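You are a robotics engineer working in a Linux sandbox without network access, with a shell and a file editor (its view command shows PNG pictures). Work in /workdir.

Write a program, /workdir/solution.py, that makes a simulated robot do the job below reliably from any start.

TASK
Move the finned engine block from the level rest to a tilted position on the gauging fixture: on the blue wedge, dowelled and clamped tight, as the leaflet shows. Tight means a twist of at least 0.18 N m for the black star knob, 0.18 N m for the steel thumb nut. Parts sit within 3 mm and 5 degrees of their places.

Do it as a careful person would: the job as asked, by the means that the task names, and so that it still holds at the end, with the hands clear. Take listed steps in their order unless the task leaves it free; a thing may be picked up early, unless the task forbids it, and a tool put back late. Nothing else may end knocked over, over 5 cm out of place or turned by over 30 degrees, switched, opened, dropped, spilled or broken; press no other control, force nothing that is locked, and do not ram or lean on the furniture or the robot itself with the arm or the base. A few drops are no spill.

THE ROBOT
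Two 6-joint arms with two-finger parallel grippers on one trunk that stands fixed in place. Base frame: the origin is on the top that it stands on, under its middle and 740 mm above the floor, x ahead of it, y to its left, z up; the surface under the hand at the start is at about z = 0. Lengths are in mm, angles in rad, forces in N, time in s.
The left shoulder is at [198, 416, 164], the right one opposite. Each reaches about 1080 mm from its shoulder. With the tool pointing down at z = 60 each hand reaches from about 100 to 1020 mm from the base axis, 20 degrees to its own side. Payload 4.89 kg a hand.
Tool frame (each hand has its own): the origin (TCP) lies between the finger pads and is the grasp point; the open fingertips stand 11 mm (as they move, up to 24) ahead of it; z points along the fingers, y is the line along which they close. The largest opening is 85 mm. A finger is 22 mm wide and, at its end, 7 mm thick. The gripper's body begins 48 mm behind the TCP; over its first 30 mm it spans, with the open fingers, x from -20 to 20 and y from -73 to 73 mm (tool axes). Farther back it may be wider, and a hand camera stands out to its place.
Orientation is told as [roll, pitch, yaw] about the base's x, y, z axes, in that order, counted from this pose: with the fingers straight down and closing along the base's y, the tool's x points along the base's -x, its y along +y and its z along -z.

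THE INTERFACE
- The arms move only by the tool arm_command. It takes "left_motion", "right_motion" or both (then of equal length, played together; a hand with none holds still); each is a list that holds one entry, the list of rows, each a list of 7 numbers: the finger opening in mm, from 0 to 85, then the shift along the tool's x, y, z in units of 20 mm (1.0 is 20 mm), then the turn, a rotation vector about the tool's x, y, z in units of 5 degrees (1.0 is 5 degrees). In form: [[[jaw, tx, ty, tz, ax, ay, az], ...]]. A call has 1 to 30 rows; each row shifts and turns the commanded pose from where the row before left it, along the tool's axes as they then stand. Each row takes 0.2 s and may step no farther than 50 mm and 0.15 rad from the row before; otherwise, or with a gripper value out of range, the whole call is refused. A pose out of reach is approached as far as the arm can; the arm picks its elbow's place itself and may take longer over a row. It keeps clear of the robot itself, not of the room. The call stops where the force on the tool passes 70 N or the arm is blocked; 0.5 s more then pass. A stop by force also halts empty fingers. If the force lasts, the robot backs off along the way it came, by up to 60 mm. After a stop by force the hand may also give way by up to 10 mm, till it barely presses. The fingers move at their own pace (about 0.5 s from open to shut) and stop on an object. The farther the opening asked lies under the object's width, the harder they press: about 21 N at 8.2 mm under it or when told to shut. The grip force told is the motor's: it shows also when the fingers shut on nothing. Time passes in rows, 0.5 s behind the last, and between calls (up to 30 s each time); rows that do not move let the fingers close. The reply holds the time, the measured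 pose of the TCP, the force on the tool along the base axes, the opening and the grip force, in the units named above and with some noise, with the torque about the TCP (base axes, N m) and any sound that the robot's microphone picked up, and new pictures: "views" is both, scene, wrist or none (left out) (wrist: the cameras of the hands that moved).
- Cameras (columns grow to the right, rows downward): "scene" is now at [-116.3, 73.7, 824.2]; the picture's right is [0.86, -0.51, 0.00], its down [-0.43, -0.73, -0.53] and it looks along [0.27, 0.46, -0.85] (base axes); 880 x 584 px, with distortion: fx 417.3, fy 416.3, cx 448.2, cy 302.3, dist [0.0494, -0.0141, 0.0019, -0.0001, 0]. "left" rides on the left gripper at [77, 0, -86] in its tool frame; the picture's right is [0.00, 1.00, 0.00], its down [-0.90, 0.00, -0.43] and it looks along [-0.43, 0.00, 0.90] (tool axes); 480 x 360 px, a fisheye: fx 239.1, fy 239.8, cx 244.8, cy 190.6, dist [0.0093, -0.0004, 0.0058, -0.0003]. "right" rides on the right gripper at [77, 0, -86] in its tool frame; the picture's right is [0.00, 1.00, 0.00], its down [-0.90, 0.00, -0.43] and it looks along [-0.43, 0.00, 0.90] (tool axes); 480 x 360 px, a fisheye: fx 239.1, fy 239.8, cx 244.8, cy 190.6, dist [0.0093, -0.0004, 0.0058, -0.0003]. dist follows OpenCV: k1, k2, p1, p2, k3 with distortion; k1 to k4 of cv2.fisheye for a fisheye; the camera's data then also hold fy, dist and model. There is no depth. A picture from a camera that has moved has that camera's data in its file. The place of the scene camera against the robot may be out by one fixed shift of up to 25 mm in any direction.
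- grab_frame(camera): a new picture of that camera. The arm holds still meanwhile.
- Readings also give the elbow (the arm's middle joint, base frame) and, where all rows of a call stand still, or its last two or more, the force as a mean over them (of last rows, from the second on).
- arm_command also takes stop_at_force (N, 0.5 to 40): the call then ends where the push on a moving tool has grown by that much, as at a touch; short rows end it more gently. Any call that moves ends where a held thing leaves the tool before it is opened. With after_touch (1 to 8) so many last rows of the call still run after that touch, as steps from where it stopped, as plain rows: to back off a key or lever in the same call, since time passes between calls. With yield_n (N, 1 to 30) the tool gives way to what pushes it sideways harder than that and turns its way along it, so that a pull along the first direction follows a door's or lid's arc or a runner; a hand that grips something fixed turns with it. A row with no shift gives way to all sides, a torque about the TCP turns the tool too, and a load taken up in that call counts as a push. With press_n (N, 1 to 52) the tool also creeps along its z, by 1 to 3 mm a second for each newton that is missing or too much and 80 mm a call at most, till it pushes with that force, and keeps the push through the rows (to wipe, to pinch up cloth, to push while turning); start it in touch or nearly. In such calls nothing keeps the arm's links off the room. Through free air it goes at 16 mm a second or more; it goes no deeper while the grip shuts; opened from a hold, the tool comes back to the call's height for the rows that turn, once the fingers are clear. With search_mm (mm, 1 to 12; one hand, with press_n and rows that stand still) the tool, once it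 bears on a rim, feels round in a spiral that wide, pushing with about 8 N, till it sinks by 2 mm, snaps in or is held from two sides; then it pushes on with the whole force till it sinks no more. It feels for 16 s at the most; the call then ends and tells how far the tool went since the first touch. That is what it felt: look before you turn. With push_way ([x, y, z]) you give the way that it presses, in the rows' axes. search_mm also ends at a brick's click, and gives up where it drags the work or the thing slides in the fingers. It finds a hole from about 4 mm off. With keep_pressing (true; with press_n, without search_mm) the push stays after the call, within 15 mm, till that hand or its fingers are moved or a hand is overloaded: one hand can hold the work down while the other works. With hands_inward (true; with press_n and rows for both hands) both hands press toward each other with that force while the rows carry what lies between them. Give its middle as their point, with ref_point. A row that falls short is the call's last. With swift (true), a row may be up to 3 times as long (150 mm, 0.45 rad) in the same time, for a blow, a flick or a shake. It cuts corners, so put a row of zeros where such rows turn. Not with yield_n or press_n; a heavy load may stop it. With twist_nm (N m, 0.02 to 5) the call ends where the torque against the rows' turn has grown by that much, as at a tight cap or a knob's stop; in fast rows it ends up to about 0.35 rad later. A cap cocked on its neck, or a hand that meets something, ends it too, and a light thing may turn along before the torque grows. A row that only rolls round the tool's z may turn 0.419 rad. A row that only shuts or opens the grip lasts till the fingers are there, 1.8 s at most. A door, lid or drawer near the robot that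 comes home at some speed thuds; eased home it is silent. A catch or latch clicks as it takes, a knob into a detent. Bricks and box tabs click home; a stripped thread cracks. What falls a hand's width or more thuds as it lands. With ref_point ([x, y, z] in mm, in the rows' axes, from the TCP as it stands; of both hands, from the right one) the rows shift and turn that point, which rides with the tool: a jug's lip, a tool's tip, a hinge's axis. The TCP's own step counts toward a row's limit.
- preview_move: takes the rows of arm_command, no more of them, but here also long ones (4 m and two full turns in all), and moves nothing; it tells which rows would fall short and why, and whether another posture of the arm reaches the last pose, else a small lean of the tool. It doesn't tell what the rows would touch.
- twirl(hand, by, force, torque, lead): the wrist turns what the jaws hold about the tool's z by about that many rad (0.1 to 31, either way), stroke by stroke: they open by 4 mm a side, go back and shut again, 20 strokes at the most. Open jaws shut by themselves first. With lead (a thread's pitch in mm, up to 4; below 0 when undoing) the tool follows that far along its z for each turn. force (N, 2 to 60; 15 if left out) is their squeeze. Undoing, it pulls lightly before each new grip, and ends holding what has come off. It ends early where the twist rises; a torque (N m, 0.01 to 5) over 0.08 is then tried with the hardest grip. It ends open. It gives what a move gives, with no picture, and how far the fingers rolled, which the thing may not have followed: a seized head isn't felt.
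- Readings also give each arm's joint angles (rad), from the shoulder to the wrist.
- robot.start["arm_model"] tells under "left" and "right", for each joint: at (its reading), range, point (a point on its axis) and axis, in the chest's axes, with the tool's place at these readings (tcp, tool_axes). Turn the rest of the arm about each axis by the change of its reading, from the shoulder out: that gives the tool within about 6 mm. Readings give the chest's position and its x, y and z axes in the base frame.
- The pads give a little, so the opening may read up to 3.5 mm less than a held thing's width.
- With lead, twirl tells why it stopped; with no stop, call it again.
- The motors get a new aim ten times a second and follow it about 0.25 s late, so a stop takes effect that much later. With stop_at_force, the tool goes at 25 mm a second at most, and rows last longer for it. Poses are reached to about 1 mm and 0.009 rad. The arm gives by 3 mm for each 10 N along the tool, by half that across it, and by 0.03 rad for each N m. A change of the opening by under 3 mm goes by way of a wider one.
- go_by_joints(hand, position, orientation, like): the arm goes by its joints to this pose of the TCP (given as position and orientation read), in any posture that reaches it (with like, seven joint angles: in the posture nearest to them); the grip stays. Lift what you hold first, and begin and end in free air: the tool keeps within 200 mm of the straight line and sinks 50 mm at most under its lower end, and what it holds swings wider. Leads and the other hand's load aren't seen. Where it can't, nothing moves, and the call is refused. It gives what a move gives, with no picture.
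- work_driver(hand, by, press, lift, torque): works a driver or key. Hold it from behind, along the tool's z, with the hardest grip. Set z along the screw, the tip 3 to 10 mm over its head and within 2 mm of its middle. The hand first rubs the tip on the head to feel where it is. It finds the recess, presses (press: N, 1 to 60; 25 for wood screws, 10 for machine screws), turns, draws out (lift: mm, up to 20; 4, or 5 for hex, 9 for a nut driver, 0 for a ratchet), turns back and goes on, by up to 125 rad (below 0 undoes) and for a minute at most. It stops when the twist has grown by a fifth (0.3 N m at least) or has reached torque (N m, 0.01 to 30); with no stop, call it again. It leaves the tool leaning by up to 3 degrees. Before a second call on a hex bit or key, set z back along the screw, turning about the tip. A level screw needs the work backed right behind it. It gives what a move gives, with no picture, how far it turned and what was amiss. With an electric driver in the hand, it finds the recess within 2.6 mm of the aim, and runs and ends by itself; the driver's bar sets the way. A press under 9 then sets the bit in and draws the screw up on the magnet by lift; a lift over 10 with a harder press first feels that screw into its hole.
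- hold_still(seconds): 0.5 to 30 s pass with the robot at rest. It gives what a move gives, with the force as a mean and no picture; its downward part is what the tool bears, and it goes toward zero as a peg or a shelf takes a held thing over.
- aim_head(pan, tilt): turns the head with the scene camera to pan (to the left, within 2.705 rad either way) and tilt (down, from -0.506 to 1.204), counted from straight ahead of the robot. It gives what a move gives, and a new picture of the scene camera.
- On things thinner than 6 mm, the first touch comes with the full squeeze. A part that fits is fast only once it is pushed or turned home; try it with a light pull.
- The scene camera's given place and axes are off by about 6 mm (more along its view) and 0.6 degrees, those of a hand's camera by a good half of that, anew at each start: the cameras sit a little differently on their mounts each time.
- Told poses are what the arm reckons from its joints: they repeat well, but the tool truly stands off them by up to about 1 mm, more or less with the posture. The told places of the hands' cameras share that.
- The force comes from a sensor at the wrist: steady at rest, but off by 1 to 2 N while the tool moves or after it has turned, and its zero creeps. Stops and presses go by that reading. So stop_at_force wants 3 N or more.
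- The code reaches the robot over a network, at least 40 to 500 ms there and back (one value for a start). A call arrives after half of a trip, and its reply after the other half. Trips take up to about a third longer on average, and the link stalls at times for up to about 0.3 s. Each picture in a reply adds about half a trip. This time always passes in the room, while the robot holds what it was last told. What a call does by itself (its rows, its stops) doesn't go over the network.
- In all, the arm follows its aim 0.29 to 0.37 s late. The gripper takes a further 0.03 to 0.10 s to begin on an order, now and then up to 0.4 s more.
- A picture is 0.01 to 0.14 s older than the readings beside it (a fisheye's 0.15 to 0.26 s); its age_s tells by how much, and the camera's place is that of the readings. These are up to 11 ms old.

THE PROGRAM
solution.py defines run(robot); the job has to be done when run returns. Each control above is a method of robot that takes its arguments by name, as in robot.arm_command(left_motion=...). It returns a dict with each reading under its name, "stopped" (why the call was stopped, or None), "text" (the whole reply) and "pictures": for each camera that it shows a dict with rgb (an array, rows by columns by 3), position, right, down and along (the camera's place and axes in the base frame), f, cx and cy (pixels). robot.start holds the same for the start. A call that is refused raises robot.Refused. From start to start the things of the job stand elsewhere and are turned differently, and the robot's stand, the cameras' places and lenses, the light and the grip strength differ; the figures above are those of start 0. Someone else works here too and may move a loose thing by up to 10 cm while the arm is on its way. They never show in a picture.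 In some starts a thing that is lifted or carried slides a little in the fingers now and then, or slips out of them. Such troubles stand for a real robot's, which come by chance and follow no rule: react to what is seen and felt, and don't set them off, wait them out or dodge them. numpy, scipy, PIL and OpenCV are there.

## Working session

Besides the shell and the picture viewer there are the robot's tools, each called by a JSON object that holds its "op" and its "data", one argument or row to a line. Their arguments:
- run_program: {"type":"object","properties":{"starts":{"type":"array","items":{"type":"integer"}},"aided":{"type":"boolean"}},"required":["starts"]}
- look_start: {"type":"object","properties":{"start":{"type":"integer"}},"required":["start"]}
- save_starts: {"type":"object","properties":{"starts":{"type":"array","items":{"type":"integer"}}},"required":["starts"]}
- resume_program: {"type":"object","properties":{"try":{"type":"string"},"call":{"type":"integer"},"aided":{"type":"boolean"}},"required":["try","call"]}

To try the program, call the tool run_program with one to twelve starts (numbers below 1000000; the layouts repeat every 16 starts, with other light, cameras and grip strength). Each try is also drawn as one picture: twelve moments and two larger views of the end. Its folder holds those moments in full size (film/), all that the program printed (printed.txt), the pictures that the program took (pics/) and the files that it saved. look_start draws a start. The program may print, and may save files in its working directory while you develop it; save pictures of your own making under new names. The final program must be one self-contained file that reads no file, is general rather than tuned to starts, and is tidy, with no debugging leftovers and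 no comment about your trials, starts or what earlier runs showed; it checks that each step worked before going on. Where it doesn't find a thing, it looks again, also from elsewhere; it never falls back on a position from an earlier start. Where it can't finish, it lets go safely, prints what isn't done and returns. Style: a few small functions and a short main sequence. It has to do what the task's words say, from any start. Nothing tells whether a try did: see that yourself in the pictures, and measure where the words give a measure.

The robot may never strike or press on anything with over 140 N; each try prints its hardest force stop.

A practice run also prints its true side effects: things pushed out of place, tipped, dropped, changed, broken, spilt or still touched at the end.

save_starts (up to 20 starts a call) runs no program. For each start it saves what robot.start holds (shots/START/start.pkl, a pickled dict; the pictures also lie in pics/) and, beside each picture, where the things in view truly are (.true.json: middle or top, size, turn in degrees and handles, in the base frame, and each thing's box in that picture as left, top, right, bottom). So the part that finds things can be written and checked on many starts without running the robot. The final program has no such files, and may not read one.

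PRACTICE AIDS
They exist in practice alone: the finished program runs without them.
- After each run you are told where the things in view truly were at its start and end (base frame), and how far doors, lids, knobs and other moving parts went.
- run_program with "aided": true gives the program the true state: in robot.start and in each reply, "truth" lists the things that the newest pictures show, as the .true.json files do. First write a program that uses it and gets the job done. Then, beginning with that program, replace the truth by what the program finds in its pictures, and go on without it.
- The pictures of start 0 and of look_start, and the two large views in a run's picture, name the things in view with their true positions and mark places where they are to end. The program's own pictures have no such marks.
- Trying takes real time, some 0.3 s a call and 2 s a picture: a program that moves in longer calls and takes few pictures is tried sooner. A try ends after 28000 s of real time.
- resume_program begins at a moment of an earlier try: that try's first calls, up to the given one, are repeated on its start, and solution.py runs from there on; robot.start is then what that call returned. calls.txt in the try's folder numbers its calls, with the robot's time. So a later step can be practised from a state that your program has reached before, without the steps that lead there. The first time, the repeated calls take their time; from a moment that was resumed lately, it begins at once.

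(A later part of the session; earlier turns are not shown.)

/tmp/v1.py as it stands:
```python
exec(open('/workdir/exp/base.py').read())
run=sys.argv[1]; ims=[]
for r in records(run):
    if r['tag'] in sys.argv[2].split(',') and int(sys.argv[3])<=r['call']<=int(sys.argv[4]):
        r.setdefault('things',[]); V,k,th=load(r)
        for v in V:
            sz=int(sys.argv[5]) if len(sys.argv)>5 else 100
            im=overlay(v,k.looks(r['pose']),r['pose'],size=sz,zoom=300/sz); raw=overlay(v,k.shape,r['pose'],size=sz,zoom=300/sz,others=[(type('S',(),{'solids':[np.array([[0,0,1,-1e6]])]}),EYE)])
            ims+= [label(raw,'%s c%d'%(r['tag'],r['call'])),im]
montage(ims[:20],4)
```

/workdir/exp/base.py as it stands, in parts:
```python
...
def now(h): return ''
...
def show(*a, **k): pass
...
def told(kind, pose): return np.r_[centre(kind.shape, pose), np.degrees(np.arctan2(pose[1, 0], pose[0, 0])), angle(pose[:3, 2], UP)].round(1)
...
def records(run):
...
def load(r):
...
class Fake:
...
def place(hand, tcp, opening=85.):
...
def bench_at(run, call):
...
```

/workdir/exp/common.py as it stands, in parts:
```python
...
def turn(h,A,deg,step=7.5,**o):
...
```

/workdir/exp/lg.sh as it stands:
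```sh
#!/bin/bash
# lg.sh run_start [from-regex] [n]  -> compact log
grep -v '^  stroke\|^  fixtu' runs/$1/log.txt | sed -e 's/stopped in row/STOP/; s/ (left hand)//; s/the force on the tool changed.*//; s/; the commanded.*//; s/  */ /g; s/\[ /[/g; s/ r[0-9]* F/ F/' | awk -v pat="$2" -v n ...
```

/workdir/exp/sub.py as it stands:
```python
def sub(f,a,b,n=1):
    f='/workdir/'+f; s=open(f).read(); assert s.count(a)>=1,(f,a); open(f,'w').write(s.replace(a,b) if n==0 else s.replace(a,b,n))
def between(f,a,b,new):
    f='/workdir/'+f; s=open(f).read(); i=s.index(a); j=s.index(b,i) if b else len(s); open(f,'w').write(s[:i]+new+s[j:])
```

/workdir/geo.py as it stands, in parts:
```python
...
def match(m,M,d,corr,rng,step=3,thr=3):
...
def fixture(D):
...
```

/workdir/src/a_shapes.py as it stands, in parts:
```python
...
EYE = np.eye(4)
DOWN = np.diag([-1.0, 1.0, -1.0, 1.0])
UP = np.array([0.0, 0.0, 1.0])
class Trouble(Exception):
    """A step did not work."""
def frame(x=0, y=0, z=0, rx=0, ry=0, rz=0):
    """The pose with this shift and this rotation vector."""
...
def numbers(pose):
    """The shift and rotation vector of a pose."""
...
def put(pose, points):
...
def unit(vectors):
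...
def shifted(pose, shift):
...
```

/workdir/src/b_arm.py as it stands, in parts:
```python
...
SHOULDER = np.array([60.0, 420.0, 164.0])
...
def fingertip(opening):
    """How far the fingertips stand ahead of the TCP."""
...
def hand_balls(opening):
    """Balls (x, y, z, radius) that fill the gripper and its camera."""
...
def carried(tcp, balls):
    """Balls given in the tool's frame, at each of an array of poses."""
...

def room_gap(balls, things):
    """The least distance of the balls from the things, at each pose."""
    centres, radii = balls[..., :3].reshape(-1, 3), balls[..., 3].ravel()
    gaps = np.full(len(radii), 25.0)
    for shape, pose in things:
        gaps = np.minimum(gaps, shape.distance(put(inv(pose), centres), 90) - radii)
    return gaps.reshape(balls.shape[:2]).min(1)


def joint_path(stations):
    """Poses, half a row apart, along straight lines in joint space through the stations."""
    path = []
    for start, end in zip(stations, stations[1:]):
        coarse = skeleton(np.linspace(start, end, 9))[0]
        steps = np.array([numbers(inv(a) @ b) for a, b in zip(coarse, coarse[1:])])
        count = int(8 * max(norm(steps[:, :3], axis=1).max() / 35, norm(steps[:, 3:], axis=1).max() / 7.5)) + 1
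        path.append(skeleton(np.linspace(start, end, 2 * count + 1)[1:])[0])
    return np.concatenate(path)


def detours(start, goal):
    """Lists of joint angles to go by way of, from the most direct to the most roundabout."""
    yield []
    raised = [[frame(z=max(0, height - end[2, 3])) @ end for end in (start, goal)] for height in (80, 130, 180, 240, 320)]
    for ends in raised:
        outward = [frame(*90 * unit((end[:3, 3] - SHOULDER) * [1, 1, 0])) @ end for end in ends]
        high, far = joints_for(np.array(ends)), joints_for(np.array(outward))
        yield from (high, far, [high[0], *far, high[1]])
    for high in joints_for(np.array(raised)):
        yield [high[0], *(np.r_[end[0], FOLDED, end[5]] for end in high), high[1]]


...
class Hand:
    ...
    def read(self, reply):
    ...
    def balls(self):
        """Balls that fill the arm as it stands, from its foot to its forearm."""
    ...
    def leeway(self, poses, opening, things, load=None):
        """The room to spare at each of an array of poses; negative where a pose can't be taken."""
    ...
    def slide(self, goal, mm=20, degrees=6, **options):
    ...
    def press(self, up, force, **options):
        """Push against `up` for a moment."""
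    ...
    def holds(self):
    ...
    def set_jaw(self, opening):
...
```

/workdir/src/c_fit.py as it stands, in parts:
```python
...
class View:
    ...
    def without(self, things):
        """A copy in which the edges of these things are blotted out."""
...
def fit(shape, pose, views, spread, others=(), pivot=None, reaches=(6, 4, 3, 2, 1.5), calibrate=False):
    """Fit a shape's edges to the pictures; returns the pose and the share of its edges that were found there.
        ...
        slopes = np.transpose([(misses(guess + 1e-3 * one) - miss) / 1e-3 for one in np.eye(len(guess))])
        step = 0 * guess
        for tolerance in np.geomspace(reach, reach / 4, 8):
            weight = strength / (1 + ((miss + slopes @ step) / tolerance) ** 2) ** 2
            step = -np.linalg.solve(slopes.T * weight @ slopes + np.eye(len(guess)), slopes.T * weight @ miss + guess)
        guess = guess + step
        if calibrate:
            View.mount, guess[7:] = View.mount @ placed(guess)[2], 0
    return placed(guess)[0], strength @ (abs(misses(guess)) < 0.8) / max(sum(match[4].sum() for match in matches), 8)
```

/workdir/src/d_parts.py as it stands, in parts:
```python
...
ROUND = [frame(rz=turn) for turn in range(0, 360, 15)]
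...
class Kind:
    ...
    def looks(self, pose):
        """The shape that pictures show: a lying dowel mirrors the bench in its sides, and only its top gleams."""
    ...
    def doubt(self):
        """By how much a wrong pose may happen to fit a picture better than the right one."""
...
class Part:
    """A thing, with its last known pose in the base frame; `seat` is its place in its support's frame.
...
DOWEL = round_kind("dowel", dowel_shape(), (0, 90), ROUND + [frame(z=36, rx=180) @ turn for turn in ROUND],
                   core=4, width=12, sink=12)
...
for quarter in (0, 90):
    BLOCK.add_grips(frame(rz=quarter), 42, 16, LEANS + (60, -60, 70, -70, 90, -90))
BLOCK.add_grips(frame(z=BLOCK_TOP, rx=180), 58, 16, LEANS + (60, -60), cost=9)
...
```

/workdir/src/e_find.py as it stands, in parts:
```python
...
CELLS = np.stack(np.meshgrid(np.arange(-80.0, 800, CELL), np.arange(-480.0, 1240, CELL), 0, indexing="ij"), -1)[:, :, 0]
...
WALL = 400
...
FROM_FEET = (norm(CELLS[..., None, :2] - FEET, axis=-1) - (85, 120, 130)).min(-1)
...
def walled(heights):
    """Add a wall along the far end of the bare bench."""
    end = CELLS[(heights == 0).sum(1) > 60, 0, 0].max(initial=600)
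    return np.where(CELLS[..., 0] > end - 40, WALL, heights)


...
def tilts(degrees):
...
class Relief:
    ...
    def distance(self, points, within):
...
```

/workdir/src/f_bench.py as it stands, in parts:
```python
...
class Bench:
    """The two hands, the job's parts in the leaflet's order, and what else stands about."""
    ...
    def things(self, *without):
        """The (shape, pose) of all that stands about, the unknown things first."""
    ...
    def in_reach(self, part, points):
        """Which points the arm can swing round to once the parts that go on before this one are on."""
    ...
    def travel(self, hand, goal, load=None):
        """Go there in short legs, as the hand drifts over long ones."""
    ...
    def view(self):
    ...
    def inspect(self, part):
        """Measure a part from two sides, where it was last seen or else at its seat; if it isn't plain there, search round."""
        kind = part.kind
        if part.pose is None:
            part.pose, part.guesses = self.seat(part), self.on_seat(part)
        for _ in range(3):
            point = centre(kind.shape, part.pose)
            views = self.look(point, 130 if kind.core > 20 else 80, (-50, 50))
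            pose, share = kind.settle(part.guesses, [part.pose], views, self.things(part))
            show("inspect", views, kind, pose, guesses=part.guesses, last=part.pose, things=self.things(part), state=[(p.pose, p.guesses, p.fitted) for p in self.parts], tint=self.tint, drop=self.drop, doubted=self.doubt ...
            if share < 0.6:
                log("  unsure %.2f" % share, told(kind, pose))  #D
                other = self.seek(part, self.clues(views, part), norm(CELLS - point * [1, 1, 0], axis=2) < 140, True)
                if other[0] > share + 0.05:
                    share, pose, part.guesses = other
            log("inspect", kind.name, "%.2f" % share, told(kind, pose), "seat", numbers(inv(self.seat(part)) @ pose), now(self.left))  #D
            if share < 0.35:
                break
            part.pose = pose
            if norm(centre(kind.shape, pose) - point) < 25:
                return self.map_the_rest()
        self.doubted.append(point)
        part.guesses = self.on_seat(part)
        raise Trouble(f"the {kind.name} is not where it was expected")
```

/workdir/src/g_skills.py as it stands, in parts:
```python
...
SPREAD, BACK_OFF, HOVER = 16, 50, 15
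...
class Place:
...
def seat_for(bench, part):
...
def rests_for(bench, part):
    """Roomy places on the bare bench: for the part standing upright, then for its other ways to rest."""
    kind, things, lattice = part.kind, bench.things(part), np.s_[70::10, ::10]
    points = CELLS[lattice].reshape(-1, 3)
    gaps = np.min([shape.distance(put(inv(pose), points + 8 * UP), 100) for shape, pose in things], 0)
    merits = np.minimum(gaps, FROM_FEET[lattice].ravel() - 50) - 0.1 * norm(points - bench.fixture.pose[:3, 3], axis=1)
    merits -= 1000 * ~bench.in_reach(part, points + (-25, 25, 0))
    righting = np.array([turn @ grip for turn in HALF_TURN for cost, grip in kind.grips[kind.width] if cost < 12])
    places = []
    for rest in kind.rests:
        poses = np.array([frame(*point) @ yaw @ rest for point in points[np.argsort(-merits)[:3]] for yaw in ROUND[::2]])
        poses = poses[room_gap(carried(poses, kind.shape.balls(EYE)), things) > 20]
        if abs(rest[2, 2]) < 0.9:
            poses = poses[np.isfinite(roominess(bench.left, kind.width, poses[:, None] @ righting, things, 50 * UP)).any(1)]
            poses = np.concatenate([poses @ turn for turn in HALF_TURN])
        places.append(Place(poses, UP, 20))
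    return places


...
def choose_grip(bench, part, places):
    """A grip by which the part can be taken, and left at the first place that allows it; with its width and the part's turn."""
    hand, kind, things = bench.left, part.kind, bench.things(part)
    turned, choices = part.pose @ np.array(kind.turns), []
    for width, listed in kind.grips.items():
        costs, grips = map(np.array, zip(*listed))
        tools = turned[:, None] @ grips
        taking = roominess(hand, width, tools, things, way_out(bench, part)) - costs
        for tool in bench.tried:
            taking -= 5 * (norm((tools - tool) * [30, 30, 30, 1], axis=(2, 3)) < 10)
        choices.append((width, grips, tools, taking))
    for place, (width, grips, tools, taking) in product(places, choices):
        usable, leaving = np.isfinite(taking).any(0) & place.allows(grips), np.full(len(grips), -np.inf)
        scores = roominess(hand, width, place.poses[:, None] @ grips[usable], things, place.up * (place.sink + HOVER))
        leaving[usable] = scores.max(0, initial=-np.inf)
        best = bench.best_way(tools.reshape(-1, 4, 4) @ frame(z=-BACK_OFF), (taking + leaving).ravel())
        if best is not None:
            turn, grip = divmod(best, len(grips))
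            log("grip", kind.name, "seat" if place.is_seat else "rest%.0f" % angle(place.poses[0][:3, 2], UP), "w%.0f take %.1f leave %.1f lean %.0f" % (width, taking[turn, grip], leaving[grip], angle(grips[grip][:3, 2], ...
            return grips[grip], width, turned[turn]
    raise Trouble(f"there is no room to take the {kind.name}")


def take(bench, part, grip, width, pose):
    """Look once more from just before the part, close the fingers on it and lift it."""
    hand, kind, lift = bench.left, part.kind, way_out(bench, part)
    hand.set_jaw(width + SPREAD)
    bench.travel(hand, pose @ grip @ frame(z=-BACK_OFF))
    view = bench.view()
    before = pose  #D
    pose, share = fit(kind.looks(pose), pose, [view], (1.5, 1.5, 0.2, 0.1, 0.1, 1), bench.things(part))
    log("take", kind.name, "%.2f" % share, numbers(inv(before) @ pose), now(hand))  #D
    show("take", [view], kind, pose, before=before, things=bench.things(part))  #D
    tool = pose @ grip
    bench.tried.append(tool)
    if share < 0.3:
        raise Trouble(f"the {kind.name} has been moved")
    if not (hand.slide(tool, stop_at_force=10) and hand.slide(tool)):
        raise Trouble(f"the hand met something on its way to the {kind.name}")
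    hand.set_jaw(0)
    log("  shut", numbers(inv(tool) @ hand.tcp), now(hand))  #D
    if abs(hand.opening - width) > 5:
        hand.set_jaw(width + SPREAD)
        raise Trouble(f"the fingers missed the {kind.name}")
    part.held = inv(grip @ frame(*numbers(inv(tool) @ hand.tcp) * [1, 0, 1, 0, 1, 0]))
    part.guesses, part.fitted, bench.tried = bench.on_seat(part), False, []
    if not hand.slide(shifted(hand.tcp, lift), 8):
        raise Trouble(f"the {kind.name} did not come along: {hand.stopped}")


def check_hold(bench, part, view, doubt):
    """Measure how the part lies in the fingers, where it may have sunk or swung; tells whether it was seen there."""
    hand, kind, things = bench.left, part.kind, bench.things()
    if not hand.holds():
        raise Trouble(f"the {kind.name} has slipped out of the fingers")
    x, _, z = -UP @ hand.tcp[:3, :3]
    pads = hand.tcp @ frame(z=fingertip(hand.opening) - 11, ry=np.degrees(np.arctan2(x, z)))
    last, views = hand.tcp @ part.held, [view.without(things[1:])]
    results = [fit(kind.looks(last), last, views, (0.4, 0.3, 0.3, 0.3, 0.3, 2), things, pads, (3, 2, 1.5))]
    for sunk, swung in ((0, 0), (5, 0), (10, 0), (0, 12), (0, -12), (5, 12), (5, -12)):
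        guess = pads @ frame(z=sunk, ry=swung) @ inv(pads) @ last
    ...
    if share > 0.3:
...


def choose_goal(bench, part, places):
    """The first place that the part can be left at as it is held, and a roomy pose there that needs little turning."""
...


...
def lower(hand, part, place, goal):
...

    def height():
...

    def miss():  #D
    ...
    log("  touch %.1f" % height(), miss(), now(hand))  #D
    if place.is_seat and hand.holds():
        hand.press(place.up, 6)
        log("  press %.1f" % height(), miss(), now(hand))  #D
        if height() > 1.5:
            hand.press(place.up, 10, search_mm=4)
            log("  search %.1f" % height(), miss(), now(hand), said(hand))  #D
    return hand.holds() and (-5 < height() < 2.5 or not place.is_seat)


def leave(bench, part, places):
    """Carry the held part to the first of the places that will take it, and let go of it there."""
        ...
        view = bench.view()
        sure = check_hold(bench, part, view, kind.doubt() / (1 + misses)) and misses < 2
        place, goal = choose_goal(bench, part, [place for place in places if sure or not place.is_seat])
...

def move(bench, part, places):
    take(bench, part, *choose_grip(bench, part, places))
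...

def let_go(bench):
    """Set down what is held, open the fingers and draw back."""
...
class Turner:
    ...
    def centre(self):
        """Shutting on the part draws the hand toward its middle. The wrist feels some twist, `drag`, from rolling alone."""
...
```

View /workdir/pics/m.png

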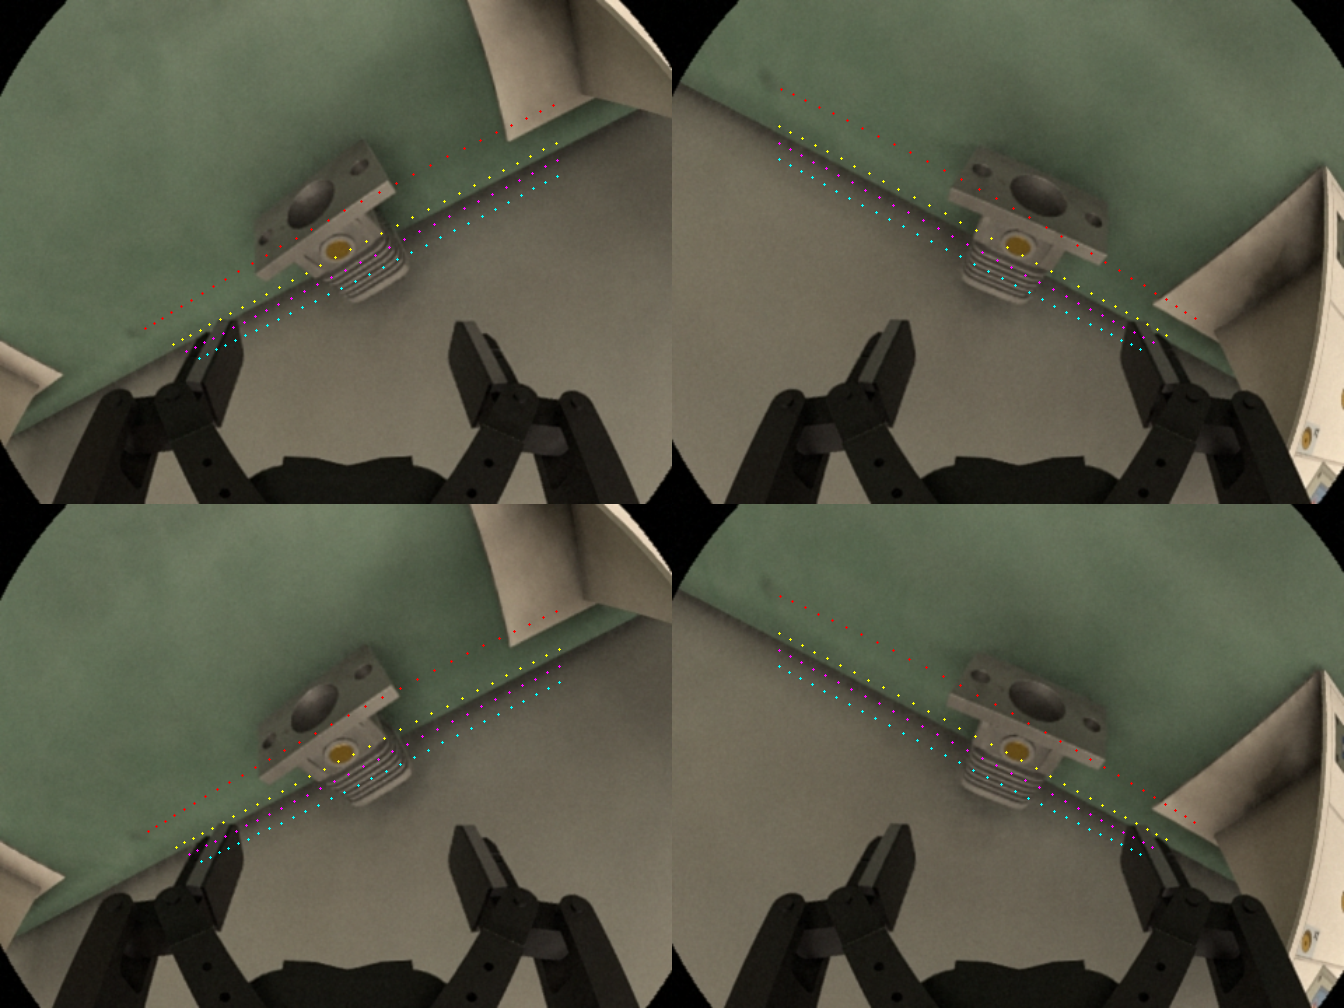

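```bash
cd /workdir; export OMP_NUM_THREADS=1; python3 - <<'E'
exec(open('/workdir/exp/sub.py').read())
sub('src/e_find.py','return np.where(CELLS[..., 0] > end - 40, WALL, heights)','return np.where(CELLS[..., 0] > end + 8, WALL, heights)')
E
cat > /tmp/g1.py <<'E'
exec(open('/workdir/exp/base.py').read())
for run,c in (('040_start8',301),('040_start9',469)):
    B,p,V=bench_at(run,c); k=p.kind; print(run,k.name,told(k,p.pose),'wall',CELLS[(B.heights>=WALL).all(1),0,0].min())
    th=B.things(p); names=['relief']+[q.kind.name for q in B.parts if q.pose is not None and q is not p]
    for wide in (16,8):
      out=[]
      for w,l in k.grips.items():
        for gi,(cost,g) in enumerate(l):
            T=p.pose@np.array(k.turns)@g
            room=np.min([B.left.leeway(T,w,th),B.left.leeway(T,w+wide,th),B.left.leeway(T@frame(z=-50),w+wide,th)],0)
            out+=[(r,w,gi,t) for r,t in zip(room,T)]
      out.sort(key=lambda o:-o[0])
      for r,w,gi,t in out[:8:2]:
        g=[(n,float(round(min(room_gap(carried(t[None],hand_balls(o)),[x])[0] for o in (w,w+wide)),1))) for n,x in zip(names,th)]
        print(wide,'%.1f'%r,w,gi,t[:3,3].round(),t[:3,2].round(2),[x for x in g if x[1]<5])
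    try: choose_grip(B,p,[seat_for(B,p),*rests_for(B,p)])
    except Trouble as e: print(e)
E
python3 /tmp/g1.py; python3 /tmp/v1.py 040_start8 inspect 301 340 160
```

```text
040_start8 dowel [274.2 421.6  29.6  -4.2  90. ] wall 732.0
16 -3.6 36 1 [274. 406.  45.] [ 0.01  0.71 -0.71] [('fixture', 3.0), ('blue wedge', -1.8), ('thumb nut', -3.6)]
16 -4.2 36 3 [274. 402.  41.] [ 0.01  0.71 -0.71] [('fixture', 1.7), ('blue wedge', -3.6), ('thumb nut', -4.2)]
16 -5.0 12 12 [294. 410.  49.] [-0.64  0.39 -0.66] [('fixture', -4.6), ('blue wedge', -3.6), ('thumb nut', -5.0)]
16 -5.0 12 13 [292. 427.  52.] [-0.5  -0.22 -0.84] [('fixture', -2.2), ('leaflet', 4.0), ('blue wedge', -5.0), ('thumb nut', -5.0)]
8 -3.6 36 1 [274. 406.  45.] [ 0.01  0.71 -0.71] [('fixture', 3.0), ('blue wedge', -1.8), ('thumb nut', -3.6)]
8 -4.2 36 3 [274. 402.  41.] [ 0.01  0.71 -0.71] [('fixture', 1.7), ('blue wedge', -3.6), ('thumb nut', -4.2)]
8 -5.0 12 12 [294. 410.  49.] [-0.64  0.39 -0.66] [('fixture', -5.0), ('blue wedge', -3.6), ('thumb nut', -5.0)]
8 -5.0 12 13 [292. 427.  52.] [-0.5  -0.22 -0.84] [('fixture', 1.6), ('leaflet', 4.0), ('blue wedge', -5.0), ('thumb nut', -5.0)]
there is no room to take the dowel
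040_start9 engine block [686.9 234.2  27.9  97.7  90. ] wall 736.0
16 -22.6 55.6 33 [701. 236.  37.] [ 0.  0. -1.] [('relief', -22.6)]
16 -58.0 55.6 31 [707. 237.  36.] [-0.34 -0.05 -0.94] [('relief', -58.0)]
16 -62.0 55.6 10 [710. 244.  28.] [-0.54 -0.84 -0.  ] [('relief', -58.0), ('leaflet', -9.9)]
16 -62.0 55.6 12 [708. 245.  28.] [-0.38 -0.92 -0.  ] [('relief', -58.0), ('leaflet', -6.6)]
8 -22.6 55.6 33 [701. 236.  37.] [ 0.  0. -1.] [('relief', -22.6)]
8 -58.0 55.6 31 [707. 237.  36.] [-0.34 -0.05 -0.94] [('relief', -58.0)]
8 -62.0 55.6 10 [710. 244.  28.] [-0.54 -0.84 -0.  ] [('relief', -58.0), ('leaflet', -9.9)]
8 -62.0 55.6 12 [708. 245.  28.] [-0.38 -0.92 -0.  ] [('relief', -58.0), ('leaflet', -6.6)]
there is no room to take the engine block
```

View /workdir/pics/m.png

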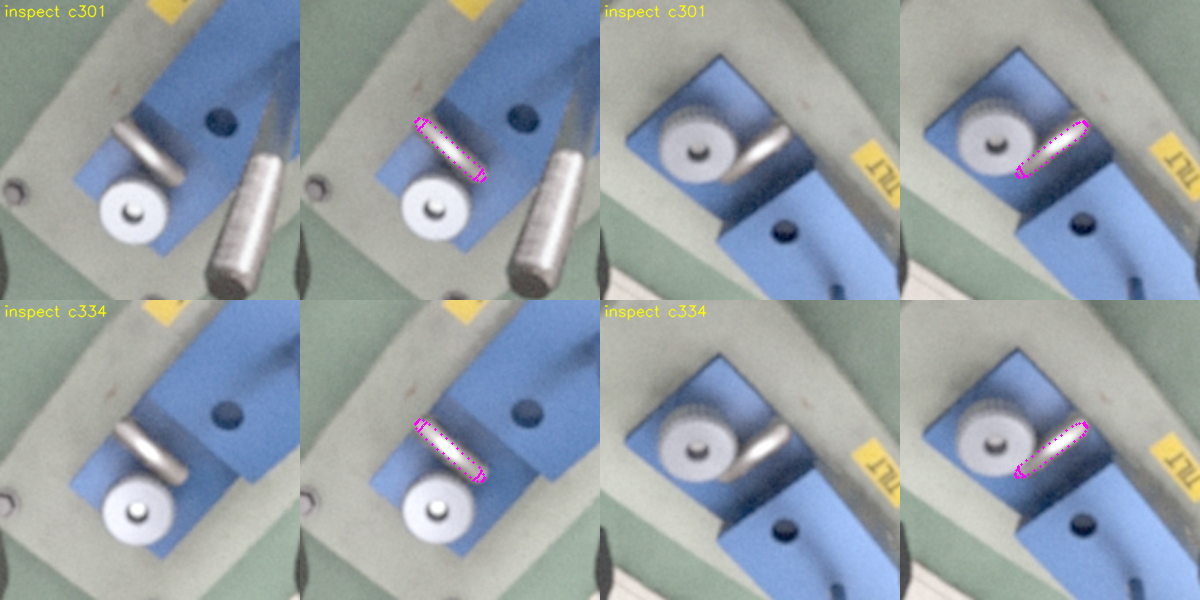

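```bash
cd /workdir; for s in 11 6 10; do echo "== $s"; exp/lg.sh 040_start$s '' 3000 | grep -v 'travel\|sought' | sed 's/ t[0-9]* F/ F/; s/left joints.*//' | grep -B4 -A3 'fingers missed' | cut -c1-140; done; echo; exp/lg.sh 040_start6 'FITTED thumb' 300 | grep -v 'travel\|sought' | sed 's/ t[0-9]* F/ F/; s/left joints.*//' | grep 'inspect\|FITTED\|search\|touch\|press' | cut -c1-140 | head -30
```

```text
== 11
inspect clamp disc 0.81 [134. 625.5 7.6 1. 0. ] seat [-106.59 -151.2 -175.23 -15.82 -15.62 89.86] c73 F[-0.1 0.1 0.2] jaw 85.2 
grip clamp disc rest0 w50 take 11.6 leave 12.0 lean 10 10
take clamp disc 0.90 [0.02 -0.11 -0.01 -0. 0. 0.04] c76 F[-1.6 -0.3 0.1] jaw 65.1 
 shut [-1.07 0.2 0.35 -0.27 -0.03 -0.1 ] c79 F[1.3 -0.5 0.3] jaw 0.0 
TROUBLE the fingers missed the clamp disc c80 F[1.2 -0.6 0.6] jaw 65.7 
 found clamp disc 0.73 (0.04) 3 [186. 572.4 7.2 -0.3 0. ]
inspect clamp disc 0.90 [185.4 573.3 7.6 -0.4 0. ] seat [-57.49 -99.82 -157.33 -15.59 -15.75 88.55] c113 F[-0.3 1.1 -1.3] jaw 85.2 
grip clamp disc rest0 w50 take 10.5 leave 11.7 lean 20 7
== 6
inspect clamp disc 0.88 [75.5 764.7 7.7 -0.7 0. ] seat [-237.66 -159.82 -223.58 -15.49 -15.8 88.36] c74 F[0.3 0.2 0.2] jaw 85.3 
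grip clamp disc rest0 w50 take 12.0 leave 11.9 lean 0 11
take clamp disc 0.89 [-0.33 0.21 -0.01 -0. 0. -0.02] c78 F[0.7 -0.2 0.2] jaw 65.2 
 shut [-0.26 -0.65 0.09 -0.12 0.4 0.02] c81 F[-0.3 0.1 0.1] jaw 0.0 
TROUBLE the fingers missed the clamp disc c82 F[-0.6 0. 0.1] jaw 65.5 
 found clamp disc 0.91 (0.11) 3 [113.4 715.9 7.3 0.2 0. ]
inspect clamp disc 0.86 [113.3 716.8 7.7 1.4 0. ] seat [-192.75 -121.96 -207.17 -15.86 -15.59 90.45] c116 F[0. 0.2 0.1] jaw 85.3 
grip clamp disc rest0 w50 take 12.0 leave 11.9 lean 0 11
== 10
inspect thumb nut 0.76 [102.5 656.4 9.5 0.6 0. ] seat [-256.49 -182.69 -24.06 0.05 -0.01 90.55] c114 F[0.9 -2. -0.7] jaw 85.3 
grip thumb nut seat w29 take 11.7 leave 9.0 lean 10 6
take thumb nut 0.82 [0.58 0.13 0. 0. -0. 0.02] c118 F[0.3 -2.9 -0.7] jaw 45.1 
 shut [-0.52 0.11 -0.03 -0.01 -0.09 0.04] c121 F[-0.1 0.3 0.3] jaw 0.0 
TROUBLE the fingers missed the thumb nut c122 F[-0.4 0.1 0.4] jaw 45.1 
 found thumb nut 0.71 (0.01) 4 [115.1 732.7 8.8 0.8 0. ]
inspect thumb nut 0.70 [115.2 732.7 9.5 -0.8 0. ] seat [-332.8 -169.86 -23.98 0.05 -0.01 89.16] c156 F[0.2 0.3 0.2] jaw 85.3 
grip thumb nut seat w29 take 11.7 leave 9.0 lean 10 7

FITTED thumb nut c297 F[1.8 -0.7 -0.4] jaw 85.3 
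inspect dowel 0.87 [388.7 599.9 18.1 0.3 0. ] seat [-44.26 153.61 -82.09 -15.67 -15.7 89.38] c304 F[0.7 -0.2 -0.8] jaw 85.3 
 touch 0.2 [-0.47 0.26 0.19 -0.08 -0.03 0.02] c318 F[0.4 -1.4 0.6] jaw 11.9 STOP 6: 
 press 0.1 [-0.53 0.16 0.06 -0.08 -0.03 0.02] c319 F[1.2 -4.3 6. ] jaw 11.9 
inspect dowel 0.82 [234.9 523.9 79.3 44.5 20. ] seat [0.42 -0.37 0.18 -0.24 0.56 136.3 ] c328 F[0.6 -0.2 -0.1] jaw 85.3 
FITTED dowel c328 F[0.6 -0.2 -0.1] jaw 85.3 
inspect dowel 0.96 [440.3 920.8 18. 59.7 0. ] seat [-423.88 204.85 -191.75 -26. -7.13 147.85] c334 F[-0.1 -0.5 -0.8] jaw 85.3 
 touch 9.0 [0.13 -0.29 9.04 -0.12 0.05 0.11] c351 F[-0.4 0.4 -0.7] jaw 11.9 STOP 4: 
 press 3.6 [0.27 -0.58 3.62 -0.19 -0.03 0.06] c352 F[-0.8 -0.4 -0.7] jaw 11.9 
 search -3.1 [1.9 0.47 -3.12 0.33 -0.34 1.09] c353 F[4.7 -2.3 2.9] jaw 11.5 
inspect dowel 0.81 [235.7 449. 52.7 -43. 20. ] seat [1.84 0.63 0.67 -0.08 0.04 45.24] c361 F[-0.2 0.2 -1.2] jaw 85.3 
FITTED dowel c361 F[-0.2 0.2 -1.2] jaw 85.3 
inspect engine block 0.69 [440.1 759.9 28.2 93.4 90. ] seat [-241.06 165.88 -121.54 -24.36 118.37 117.25] c367 F[-0.1 0.1 -2.2] jaw 85.3 
 touch 0.2 [-0.56 0.26 0.28 0.05 -0.02 0.05] c384 F[0. -0.4 -2. ] jaw 56.2 STOP 8: 
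inspect engine block 0.80 [439.7 839.4 27.9 -29.6 90. ] seat [-349.81 223.56 -161.29 69.98 31.66 59.15] c393 F[-0.2 0.1 0.2] jaw 85.3 
 touch 0.1 [0.54 -0.23 0.16 -0.13 -0.37 -0.22] c408 F[-0.1 0.1 -1.4] jaw 56.2 STOP 9: 
inspect engine block 0.83 [440.1 839.2 38.9 -30.3 0. ] seat [-308.14 204.72 -175.95 -10.38 -18.15 59.17] c417 F[-1.2 -1.9 -1. ] jaw 85.3 
 touch 23.9 [-0.63 -1.2 23.92 -0.23 0.06 0.18] c432 F[0.4 -0.1 -4.1] jaw 56.2 STOP 23: 
 press 18.5 [-0.04 -1.39 18.5 -0.23 0.06 0.18] c433 F[0.6 0.5 -3.3] jaw 56.2 
 search 0.2 [-1.74 1.43 0.18 -0.76 -0.09 0.01] c434 F[0.1 -0.3 -2.6] jaw 56.2 STOP 3: it sank and bears again, or is held from two sides; th
inspect engine block 0.84 [235.2 476. 97. -90.4 20. ] seat [0.37 0.22 0.18 0.13 0.03 -0.33] c443 F[1.1 1.5 -0.3] jaw 85.3 
FITTED engine block c443 F[1.1 1.5 -0.3] jaw 85.3 
inspect clamp disc 0.83 [520.3 199.9 7.5 -0.8 0. ] seat [292.51 285.68 -30.47 -15.47 -15.81 88.27] c450 F[0.7 0.1 -0.9] jaw 85.3 
 touch 0.3 [0.02 0.75 0.26 -0.24 -0.12 -0.14] c465 F[-0.3 -0.3 -2.6] jaw 50.0 STOP 9: 
 press -0.0 [-0.34 0.83 -0.02 0.04 -0.08 -0.08] c466 F[-0.6 -1.8 2.2] jaw 50.0 
inspect clamp disc 0.77 [235.4 462.8 136.2 -2. 20. ] seat [-0.65 0.35 -0. 0.51 -0.51 88.19] c475 F[0.1 0.3 -1. ] jaw 85.3 
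FITTED clamp disc c475 F[0.1 0.3 -1. ] jaw 85.3 
inspect star knob 0.78 [400.1 479.7 13.3 -58.6 0. ] seat [29.6 165.1 -140.56 -5.4 -19.48 31.14] c481 F[0.2 0. -0.8] jaw 85.3 
 touch 0.2 [-0.22 -0.13 8.17 -0.21 -0.23 0.12] c495 F[-0.4 -0.1 0.6] jaw 38.9 STOP 3: 
 press 0.2 [-0.21 -0.06 8.17 -0.26 -0.23 0.1 ] c496 F[-4.7 -2.6 6.5] jaw 38.9 
```

```bash
cd /workdir; export OMP_NUM_THREADS=1; cp -r src exp/src_ctx8; python3 - <<'E'
exec(open('/workdir/exp/sub.py').read())
G='src/g_skills.py'
between(G,'def check_hold(','def choose_goal','''def check_hold(bench, part, view, misses):
    """Measure how the part lies in the fingers; tells whether it was seen there.

    It may have sunk, or have swung, which takes plainer proof unless it has struck something. A dowel shows no swing.
    """
    hand, kind, things = bench.left, part.kind, bench.things()
    if not hand.holds():
        raise Trouble(f"the {kind.name} has slipped out of the fingers")
    x, _, z = -UP @ hand.tcp[:3, :3]
    pads = hand.tcp @ frame(z=fingertip(hand.opening) - 11, ry=np.degrees(np.arctan2(x, z)))
    last, views = hand.tcp @ part.held, [view.without(things[1:])]
    results = [fit(kind.looks(last), last, views, (0.4, 0.3, 0.3, 0.3, 0.3, 2), things, pads, (3, 2, 1.5))]
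    for sunk, swung in product((1, 5, 9), [0] if kind is DOWEL else (0, 8, -8)):
        guess = pads @ frame(z=sunk, ry=swung) @ inv(pads) @ last
        pose, share = fit(kind.looks(last), guess, views, (0.4, 0.3, 3, 0.3, 6 if swung else 0.3, 2), things, pads)
        results.append((pose, share - (0.12 + 0.2 * bool(swung)) / (1 + misses)))
    pose, share = max(results, key=lambda one: one[1])
    log("  hold", np.array([one[1] for one in results]), numbers(inv(pads) @ pose @ inv(hand.tcp @ part.held) @ pads), now(hand))  #D
    show("hold", [view], kind, pose, held=part.held, things=bench.things())  #D
    if share > 0.25:
        part.held = inv(hand.tcp) @ pose
    return share > 0.25


''')
sub(G,'check_hold(bench, part, view, kind.doubt() / (1 + misses))','check_hold(bench, part, view, misses)')
sub(G,'''    if place.is_seat and hand.holds():
        hand.press(place.up, 6)
        log("  press %.1f" % height(), miss(), now(hand))  #D
        if height() > 1.5:
''','''    if place.is_seat and hand.holds():
        for _ in range(5):
            before = height()
            hand.press(place.up, 6)
            log("  press %.1f" % height(), miss(), now(hand))  #D
            if not 1.5 < height() < before - 1.5:
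                break
        if height() > 1.5:
''')
sub('src/c_fit.py','max(sum(match[4].sum() for match in matches), 8)','max(sum(match[4].sum() for match in matches), 8 * len(views))')
sub('src/b_arm.py','''        outward = [frame(*90 * unit((end[:3, 3] - SHOULDER) * [1, 1, 0])) @ end for end in ends]
''','''        aways = [(end[:3, 3] - SHOULDER) * [1, 1, 0] for end in ends]
        outward = [shifted(end, unit(away) * np.clip(450 - norm(away), 0, 90)) for end, away in zip(ends, aways)]
''')
sub('src/d_parts.py','LEANS + (60, -60, 70, -70, 90, -90))','LEANS + (60, -60, 70, -70, 90, -90, 110, -110, 125, -125))')
sub('src/f_bench.py','if other[0] > share + 0.05:','if other[0] > max(share + 0.05, 0.5):')
E
cat > /tmp/h1.py <<'E'
exec(open('/workdir/exp/base.py').read())
O=[]
def log(*a): O.append(a)
for run in sys.argv[1:]:
    prev=None
    for r in records(run):
        if r['tag']=='take': held=None
        if r['tag']!='hold': continue
        V,k,th=load(r); B=Bench(Fake()); B.things=lambda *a:[(B.relief,EYE),*th]; h=B.left; h.tcp,h.opening,h.jaw=V[0].tcp,V[0].opening,0
        p=Part(k,held=r['held'] if held is None else held); ok=check_hold(B,p,V[0],0); held=p.held; s,d=O[-1][1:3]
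        if abs(d[:3]).max()>.7 or abs(d[3:5]).max()>1 or s.max()<.4: print(run,k.name,r['call'],s.round(2),d.round(1))
E
(python3 -u /tmp/h1.py 040_start{5,7,8,9,11,12,13,14,15} > /tmp/a.txt 2>&1 & python3 -u /tmp/h1.py 040_start{6,3,10} 038_start{0,1,3,4,6,10} > /tmp/b.txt 2>&1; wait); cat /tmp/a.txt /tmp/b.txt
```

```text
040_start8 dowel 266 [0.31 0.26 0.29 0.05] [ 0.  0.  0.  0.  0. -0.]
040_start8 dowel 270 [0.6  0.63 0.51 0.19] [ 0.1  0.1  1.9  0.   0.  -0. ]
040_start8 dowel 277 [0.15 0.3  0.4  0.26] [ 0.   0.   5.1 -0.   0.   0. ]
040_start8 dowel 280 [ 0.29  0.19  0.07 -0.08] [ 0. -0.  0.  0.  0.  0.]
040_start12 dowel 224 [0.38 0.62 0.6  0.39] [ 0.1  0.1  2.2 -0.   0.   0. ]
040_start14 dowel 211 [0.45 0.47 0.48 0.37] [-0.1  0.   1.2  0.  -0.   0. ]
040_start15 clamp disc 326 [0.65 0.67 0.43 0.5  0.63 0.4  0.44 0.7  0.43 0.39] [-0.4  0.1  2.6 -0.  -0.1  0.2]
040_start6 thumb nut 206 [0.66 0.6  0.38 0.28 0.68 0.47 0.31 0.67 0.52 0.4 ] [-0.3  0.1  1.9 -0.  -0.   0.3]
040_start3 star knob 60 [ 0.37  0.17  0.03  0.03  0.22 -0.01 -0.05  0.08 -0.11 -0.11] [ 0.  -0.1  0.   0.   0.  -0.2]
040_start3 star knob 62 [ 0.27  0.17  0.04  0.01  0.19  0.03 -0.04  0.13 -0.07 -0.01] [ 0.2  0.   0.1 -0.   0.   0.2]
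040_start3 dowel 250 [0.45 0.65 0.71 0.69] [-0.1  0.   2.  -0.  -0.   0. ]
040_start3 engine block 284 [ 0.37  0.52  0.02  0.03  0.54  0.43  0.03  0.24 -0.02  0.03] [-0.3  0.   5.1  0.  -0.1  0.3]
040_start10 star knob 60 [ 0.37  0.36  0.15  0.14  0.29  0.03  0.07  0.12 -0.04 -0.14] [ 0.1  0.1  0.1 -0.  -0.   1.3]
040_start10 dowel 301 [0.05 0.85 0.88 0.11] [ 0.1 -0.   2.7 -0.   0.  -0.1]
040_start10 clamp disc 432 [0.68 0.69 0.54 0.48 0.71 0.55 0.52 0.24 0.51 0.11] [-0.1  0.1  1.1 -0.  -0.   0. ]
038_start0 clamp disc 60 [0.2  0.56 0.5  0.35 0.56 0.54 0.49 0.57 0.55 0.5 ] [-0.1 -0.   5.  -0.  -0.   0.1]
038_start0 engine block 277 [0.35 0.51 0.27 0.03 0.52 0.34 0.04 0.54 0.24 0.01] [-0.  -0.   5.7  0.   0.2  0.2]
038_start1 dowel 249 [0.56 0.59 0.58 0.39] [-0.1  0.  -1.  -0.  -0.   0. ]
038_start4 dowel 395 [0.48 0.42 0.5  0.55] [-0.1  0.2  9.8 -0.1 -0.   3.2]
038_start4 dowel 399 [0.44 0.39 0.45 0.19] [ 0.  -0.1  3.1  0.  -0.   0.9]
038_start6 thumb nut 176 [0.5  0.38 0.38 0.31 0.51 0.44 0.37 0.52 0.32 0.27] [ 0.2  0.1  8.  -0.   0.   0.2]
038_start10 dowel 253 [0.32 0.36 0.36 0.28] [ 0.  -0.   5.9  0.   0.   0.8]
038_start10 dowel 257 [0.25 0.23 0.13 0.04] [-0.   0.  -0.  -0.   0.  -0.1]
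038_start10 dowel 362 [0.35 0.23 0.32 0.06] [ 0.  -0.1  0.   0.   0.   0.4]
038_start10 dowel 366 [0.15 0.47 0.47 0.5 ] [ 0.1 -0.   6.4  0.   0.  -0.2]
038_start10 clamp disc 517 [0.65 0.71 0.55 0.54 0.7  0.53 0.17 0.2  0.43 0.15] [ 0.   0.2  0.9 -0.1 -0.  -0. ]
038_start10 star knob 595 [ 0.23  0.17 -0.13 -0.02  0.12 -0.08 -0.1   0.07 -0.16 -0.06] [ 0. -0.  0.  0.  0. -0.]
038_start10 star knob 598 [ 0.18  0.11 -0.09 -0.04  0.1  -0.03 -0.01  0.19  0.01  0.02] [ 0.2 -0.   9.3  0.   0.  -0.5]
```

```bash
cd /workdir; export OMP_NUM_THREADS=1; python3 - <<'E'
exec(open('/workdir/exp/sub.py').read())
G='src/g_skills.py'
sub(G,'product((1, 5, 9), [0]','product((1, 5), [0]')
sub(G,'''            return grips[grip], width, turned[turn]
    raise Trouble(f"there is no room to take the {kind.name}")
''','''            return grips[grip], width, turned[turn]
''')
sub(G,'''    """A grip by which the part can be taken, and left at the first place that allows it; with its width and the part's turn."""''',
'''    """A grip, if any, by which the part can be taken and left at the first place that allows it; its width; the part's turn."""''')
between(G,'def move(','def let_go','''def pushes(bench, part):
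    """The ways to push a part along with one fingertip, as (merit, opening, first tool pose, shift)."""
    kind, things, middle = part.kind, bench.things(part), centre(part.kind.shape, part.pose)
    points = put(part.pose, kind.shape.edges[:, :3]) - middle
    slants = np.array([tilt @ turn @ DOWN for tilt in (EYE, *tilts(15), *tilts(30), *tilts(45)) for turn in ROUND[::6]])
    slants[:, 2, 3] = points[:, 2].min() + 3 + abs(slants[:, 2, :2]) @ (11, 3.5)
    for way, length in product(ROUND, (40, 70)):
        ahead, reach = way[:3, 0], points @ way[:3, 0]
        track = middle + np.outer(np.linspace(0, length + reach.max(), 20), ahead)
        if gaps_at(track, things).min() < 3:
            continue
        end = middle + length * ahead
        merit = min(gaps_at(end[None] + 30 * UP, things)[0], norm(end - SHOULDER * [1, 1, 0]) - 170, 60)
        for opening, side in ((0, 0), (70, -38.5), (70, 38.5)):
            tools = frame(*middle + (reach.min() - 14) * ahead) @ way @ slants @ frame(0, side, -fingertip(opening))
            room = np.minimum(*(bench.left.leeway(poses, opening, bench.things()) for poses in (tools, tools @ frame(z=-BACK_OFF))))
            for shift in np.outer(np.linspace(0, length + 8, 7)[1:], ahead):
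                room[room > 0] = np.minimum(room[room > 0], bench.left.leeway(shifted(tools[room > 0], shift), opening, things))
            if room.max() > 0:
                best = np.argmax(np.where(room > 0, np.minimum(room, 5) - 5 * tools[:, 2, 2], -np.inf))
                yield merit + 3 * min(room[best], 5), opening, tools[best], shift


def push_out(bench, part):
    """Push a part that can't be gripped where it lies toward more room."""
    hand, choices = bench.left, list(pushes(bench, part))
    if not choices:
        raise Trouble(f"there is no room to take the {part.kind.name}")
    merit, opening, tool, shift = max(choices, key=lambda choice: choice[0])
    log("push", part.kind.name, len(choices), "%.0f" % merit, opening, numbers(tool @ DOWN), shift)  #D
    hand.set_jaw(opening)
    bench.travel(hand, tool @ frame(z=-BACK_OFF))
    if not hand.slide(tool, stop_at_force=8):
        raise Trouble(f"the hand met something on its way to the {part.kind.name}")
    hand.slide(shifted(tool, shift), 5, stop_at_force=12)
    log("  pushed", (hand.tcp - tool)[:3, 3], now(hand))  #D
    part.pose = shifted(part.pose, (hand.tcp - tool)[:3, 3] - 8 * unit(shift))
    part.guesses = [part.pose]
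    hand.slide(shifted(hand.tcp @ frame(z=-BACK_OFF), -5 * unit(shift)), stop_at_force=15)


def move(bench, part, places):
    """Carry the part to the first of the places that it can be brought to, or else push it where it can be gripped."""
    if choice := choose_grip(bench, part, places):
        take(bench, part, *choice)
        leave(bench, part, places)
    else:
        push_out(bench, part)


''')
sub(G,'''    gaps = np.min([shape.distance(put(inv(pose), points + 8 * UP), 100) for shape, pose in things], 0)
    merits = np.minimum(gaps, FROM_FEET[lattice].ravel() - 50) - 0.1 * norm(points - bench.fixture.pose[:3, 3], axis=1)
    merits -= 1000 * ~bench.in_reach(part, points + (-25, 25, 0))
''','''    merits = np.minimum(gaps_at(points + 8 * UP, things), FROM_FEET[lattice].ravel() - 50)
    merits -= 0.1 * norm(points - bench.fixture.pose[:3, 3], axis=1) + 1000 * ~bench.in_reach(part, points + (-25, 25, 0))
''')
between('src/b_arm.py','def room_gap(','def joint_path','''def gaps_at(points, things):
    """How far each point is from the nearest of the things, told up to 100."""
    return np.min([shape.distance(put(inv(pose), points), 100) for shape, pose in things], 0)


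def room_gap(balls, things):
    """The least distance of the balls from the things, at each pose, told up to 25."""
    gaps = gaps_at(balls[..., :3].reshape(-1, 3), things).reshape(balls.shape[:2]) - balls[..., 3]
    return gaps.min(1, initial=25)


''')
sub(G,'''        raise Trouble(f"the fingers missed the {kind.name}")''','''        bench.doubted.append(centre(kind.shape, pose))
        raise Trouble(f"the fingers missed the {kind.name}")''')
E
cat > /tmp/g1.py <<'E'
exec(open('/workdir/exp/base.py').read())
import time
for run,c in (('040_start8',301),('040_start9',469)):
    B,p,V=bench_at(run,c); k=p.kind; t=time.time()
    print(run,choose_grip(B,p,[seat_for(B,p),*rests_for(B,p)]) is not None,time.time()-t); t=time.time()
    for m,o,tool,sh in sorted(pushes(B,p),key=lambda x:-x[0])[:5]: print('%.0f'%m,o,tool[:3,3].round(),tool[:3,2].round(2),tool[:3,1].round(2),sh.round())
    print(time.time()-t)
E
python3 /tmp/g1.py
```

```text
040_start8 False 0.2339792251586914
45 70 [237. 392.  45.] [-0.25  0.07 -0.97] [0.26 0.97 0.  ] [ 75. -20.   0.]
45 70 [237. 392.  45.] [-0.25  0.07 -0.97] [-0.26 -0.97  0.  ] [ 75. -20.   0.]
36 70 [250. 383.  46.] [-0.5   0.   -0.87] [0. 1. 0.] [78.  0.  0.]
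23 70 [237. 392.  45.] [-0.25  0.07 -0.97] [0.26 0.97 0.  ] [ 46. -12.   0.]
23 70 [237. 392.  45.] [-0.25  0.07 -0.97] [-0.26 -0.97  0.  ] [ 46. -12.   0.]
2.645005464553833
grip engine block rest90 w56 take -26.4 leave 12.0 lean 110 3
040_start9 True 0.8560280799865723
68 0 [694. 161.  27.] [ 0.35  0.61 -0.71] [-0.36  0.79  0.5 ] [-12.  46.   0.]
64 0 [699. 178.  23.] [ 0.61  0.35 -0.71] [-0.61 -0.35 -0.71] [-24.  42.   0.]
64 0 [699. 178.  23.] [ 0.61  0.35 -0.71] [-0.61 -0.35 -0.71] [-39.  68.   0.]
60 0 [684. 291.  23.] [ 0.68 -0.18 -0.71] [-0.68  0.18 -0.71] [-12. -46.   0.]
60 0 [678. 157.  29.] [ 0.35  0.35 -0.87] [-0.93  0.07 -0.35] [ 0. 48.  0.]
4.038241863250732
```

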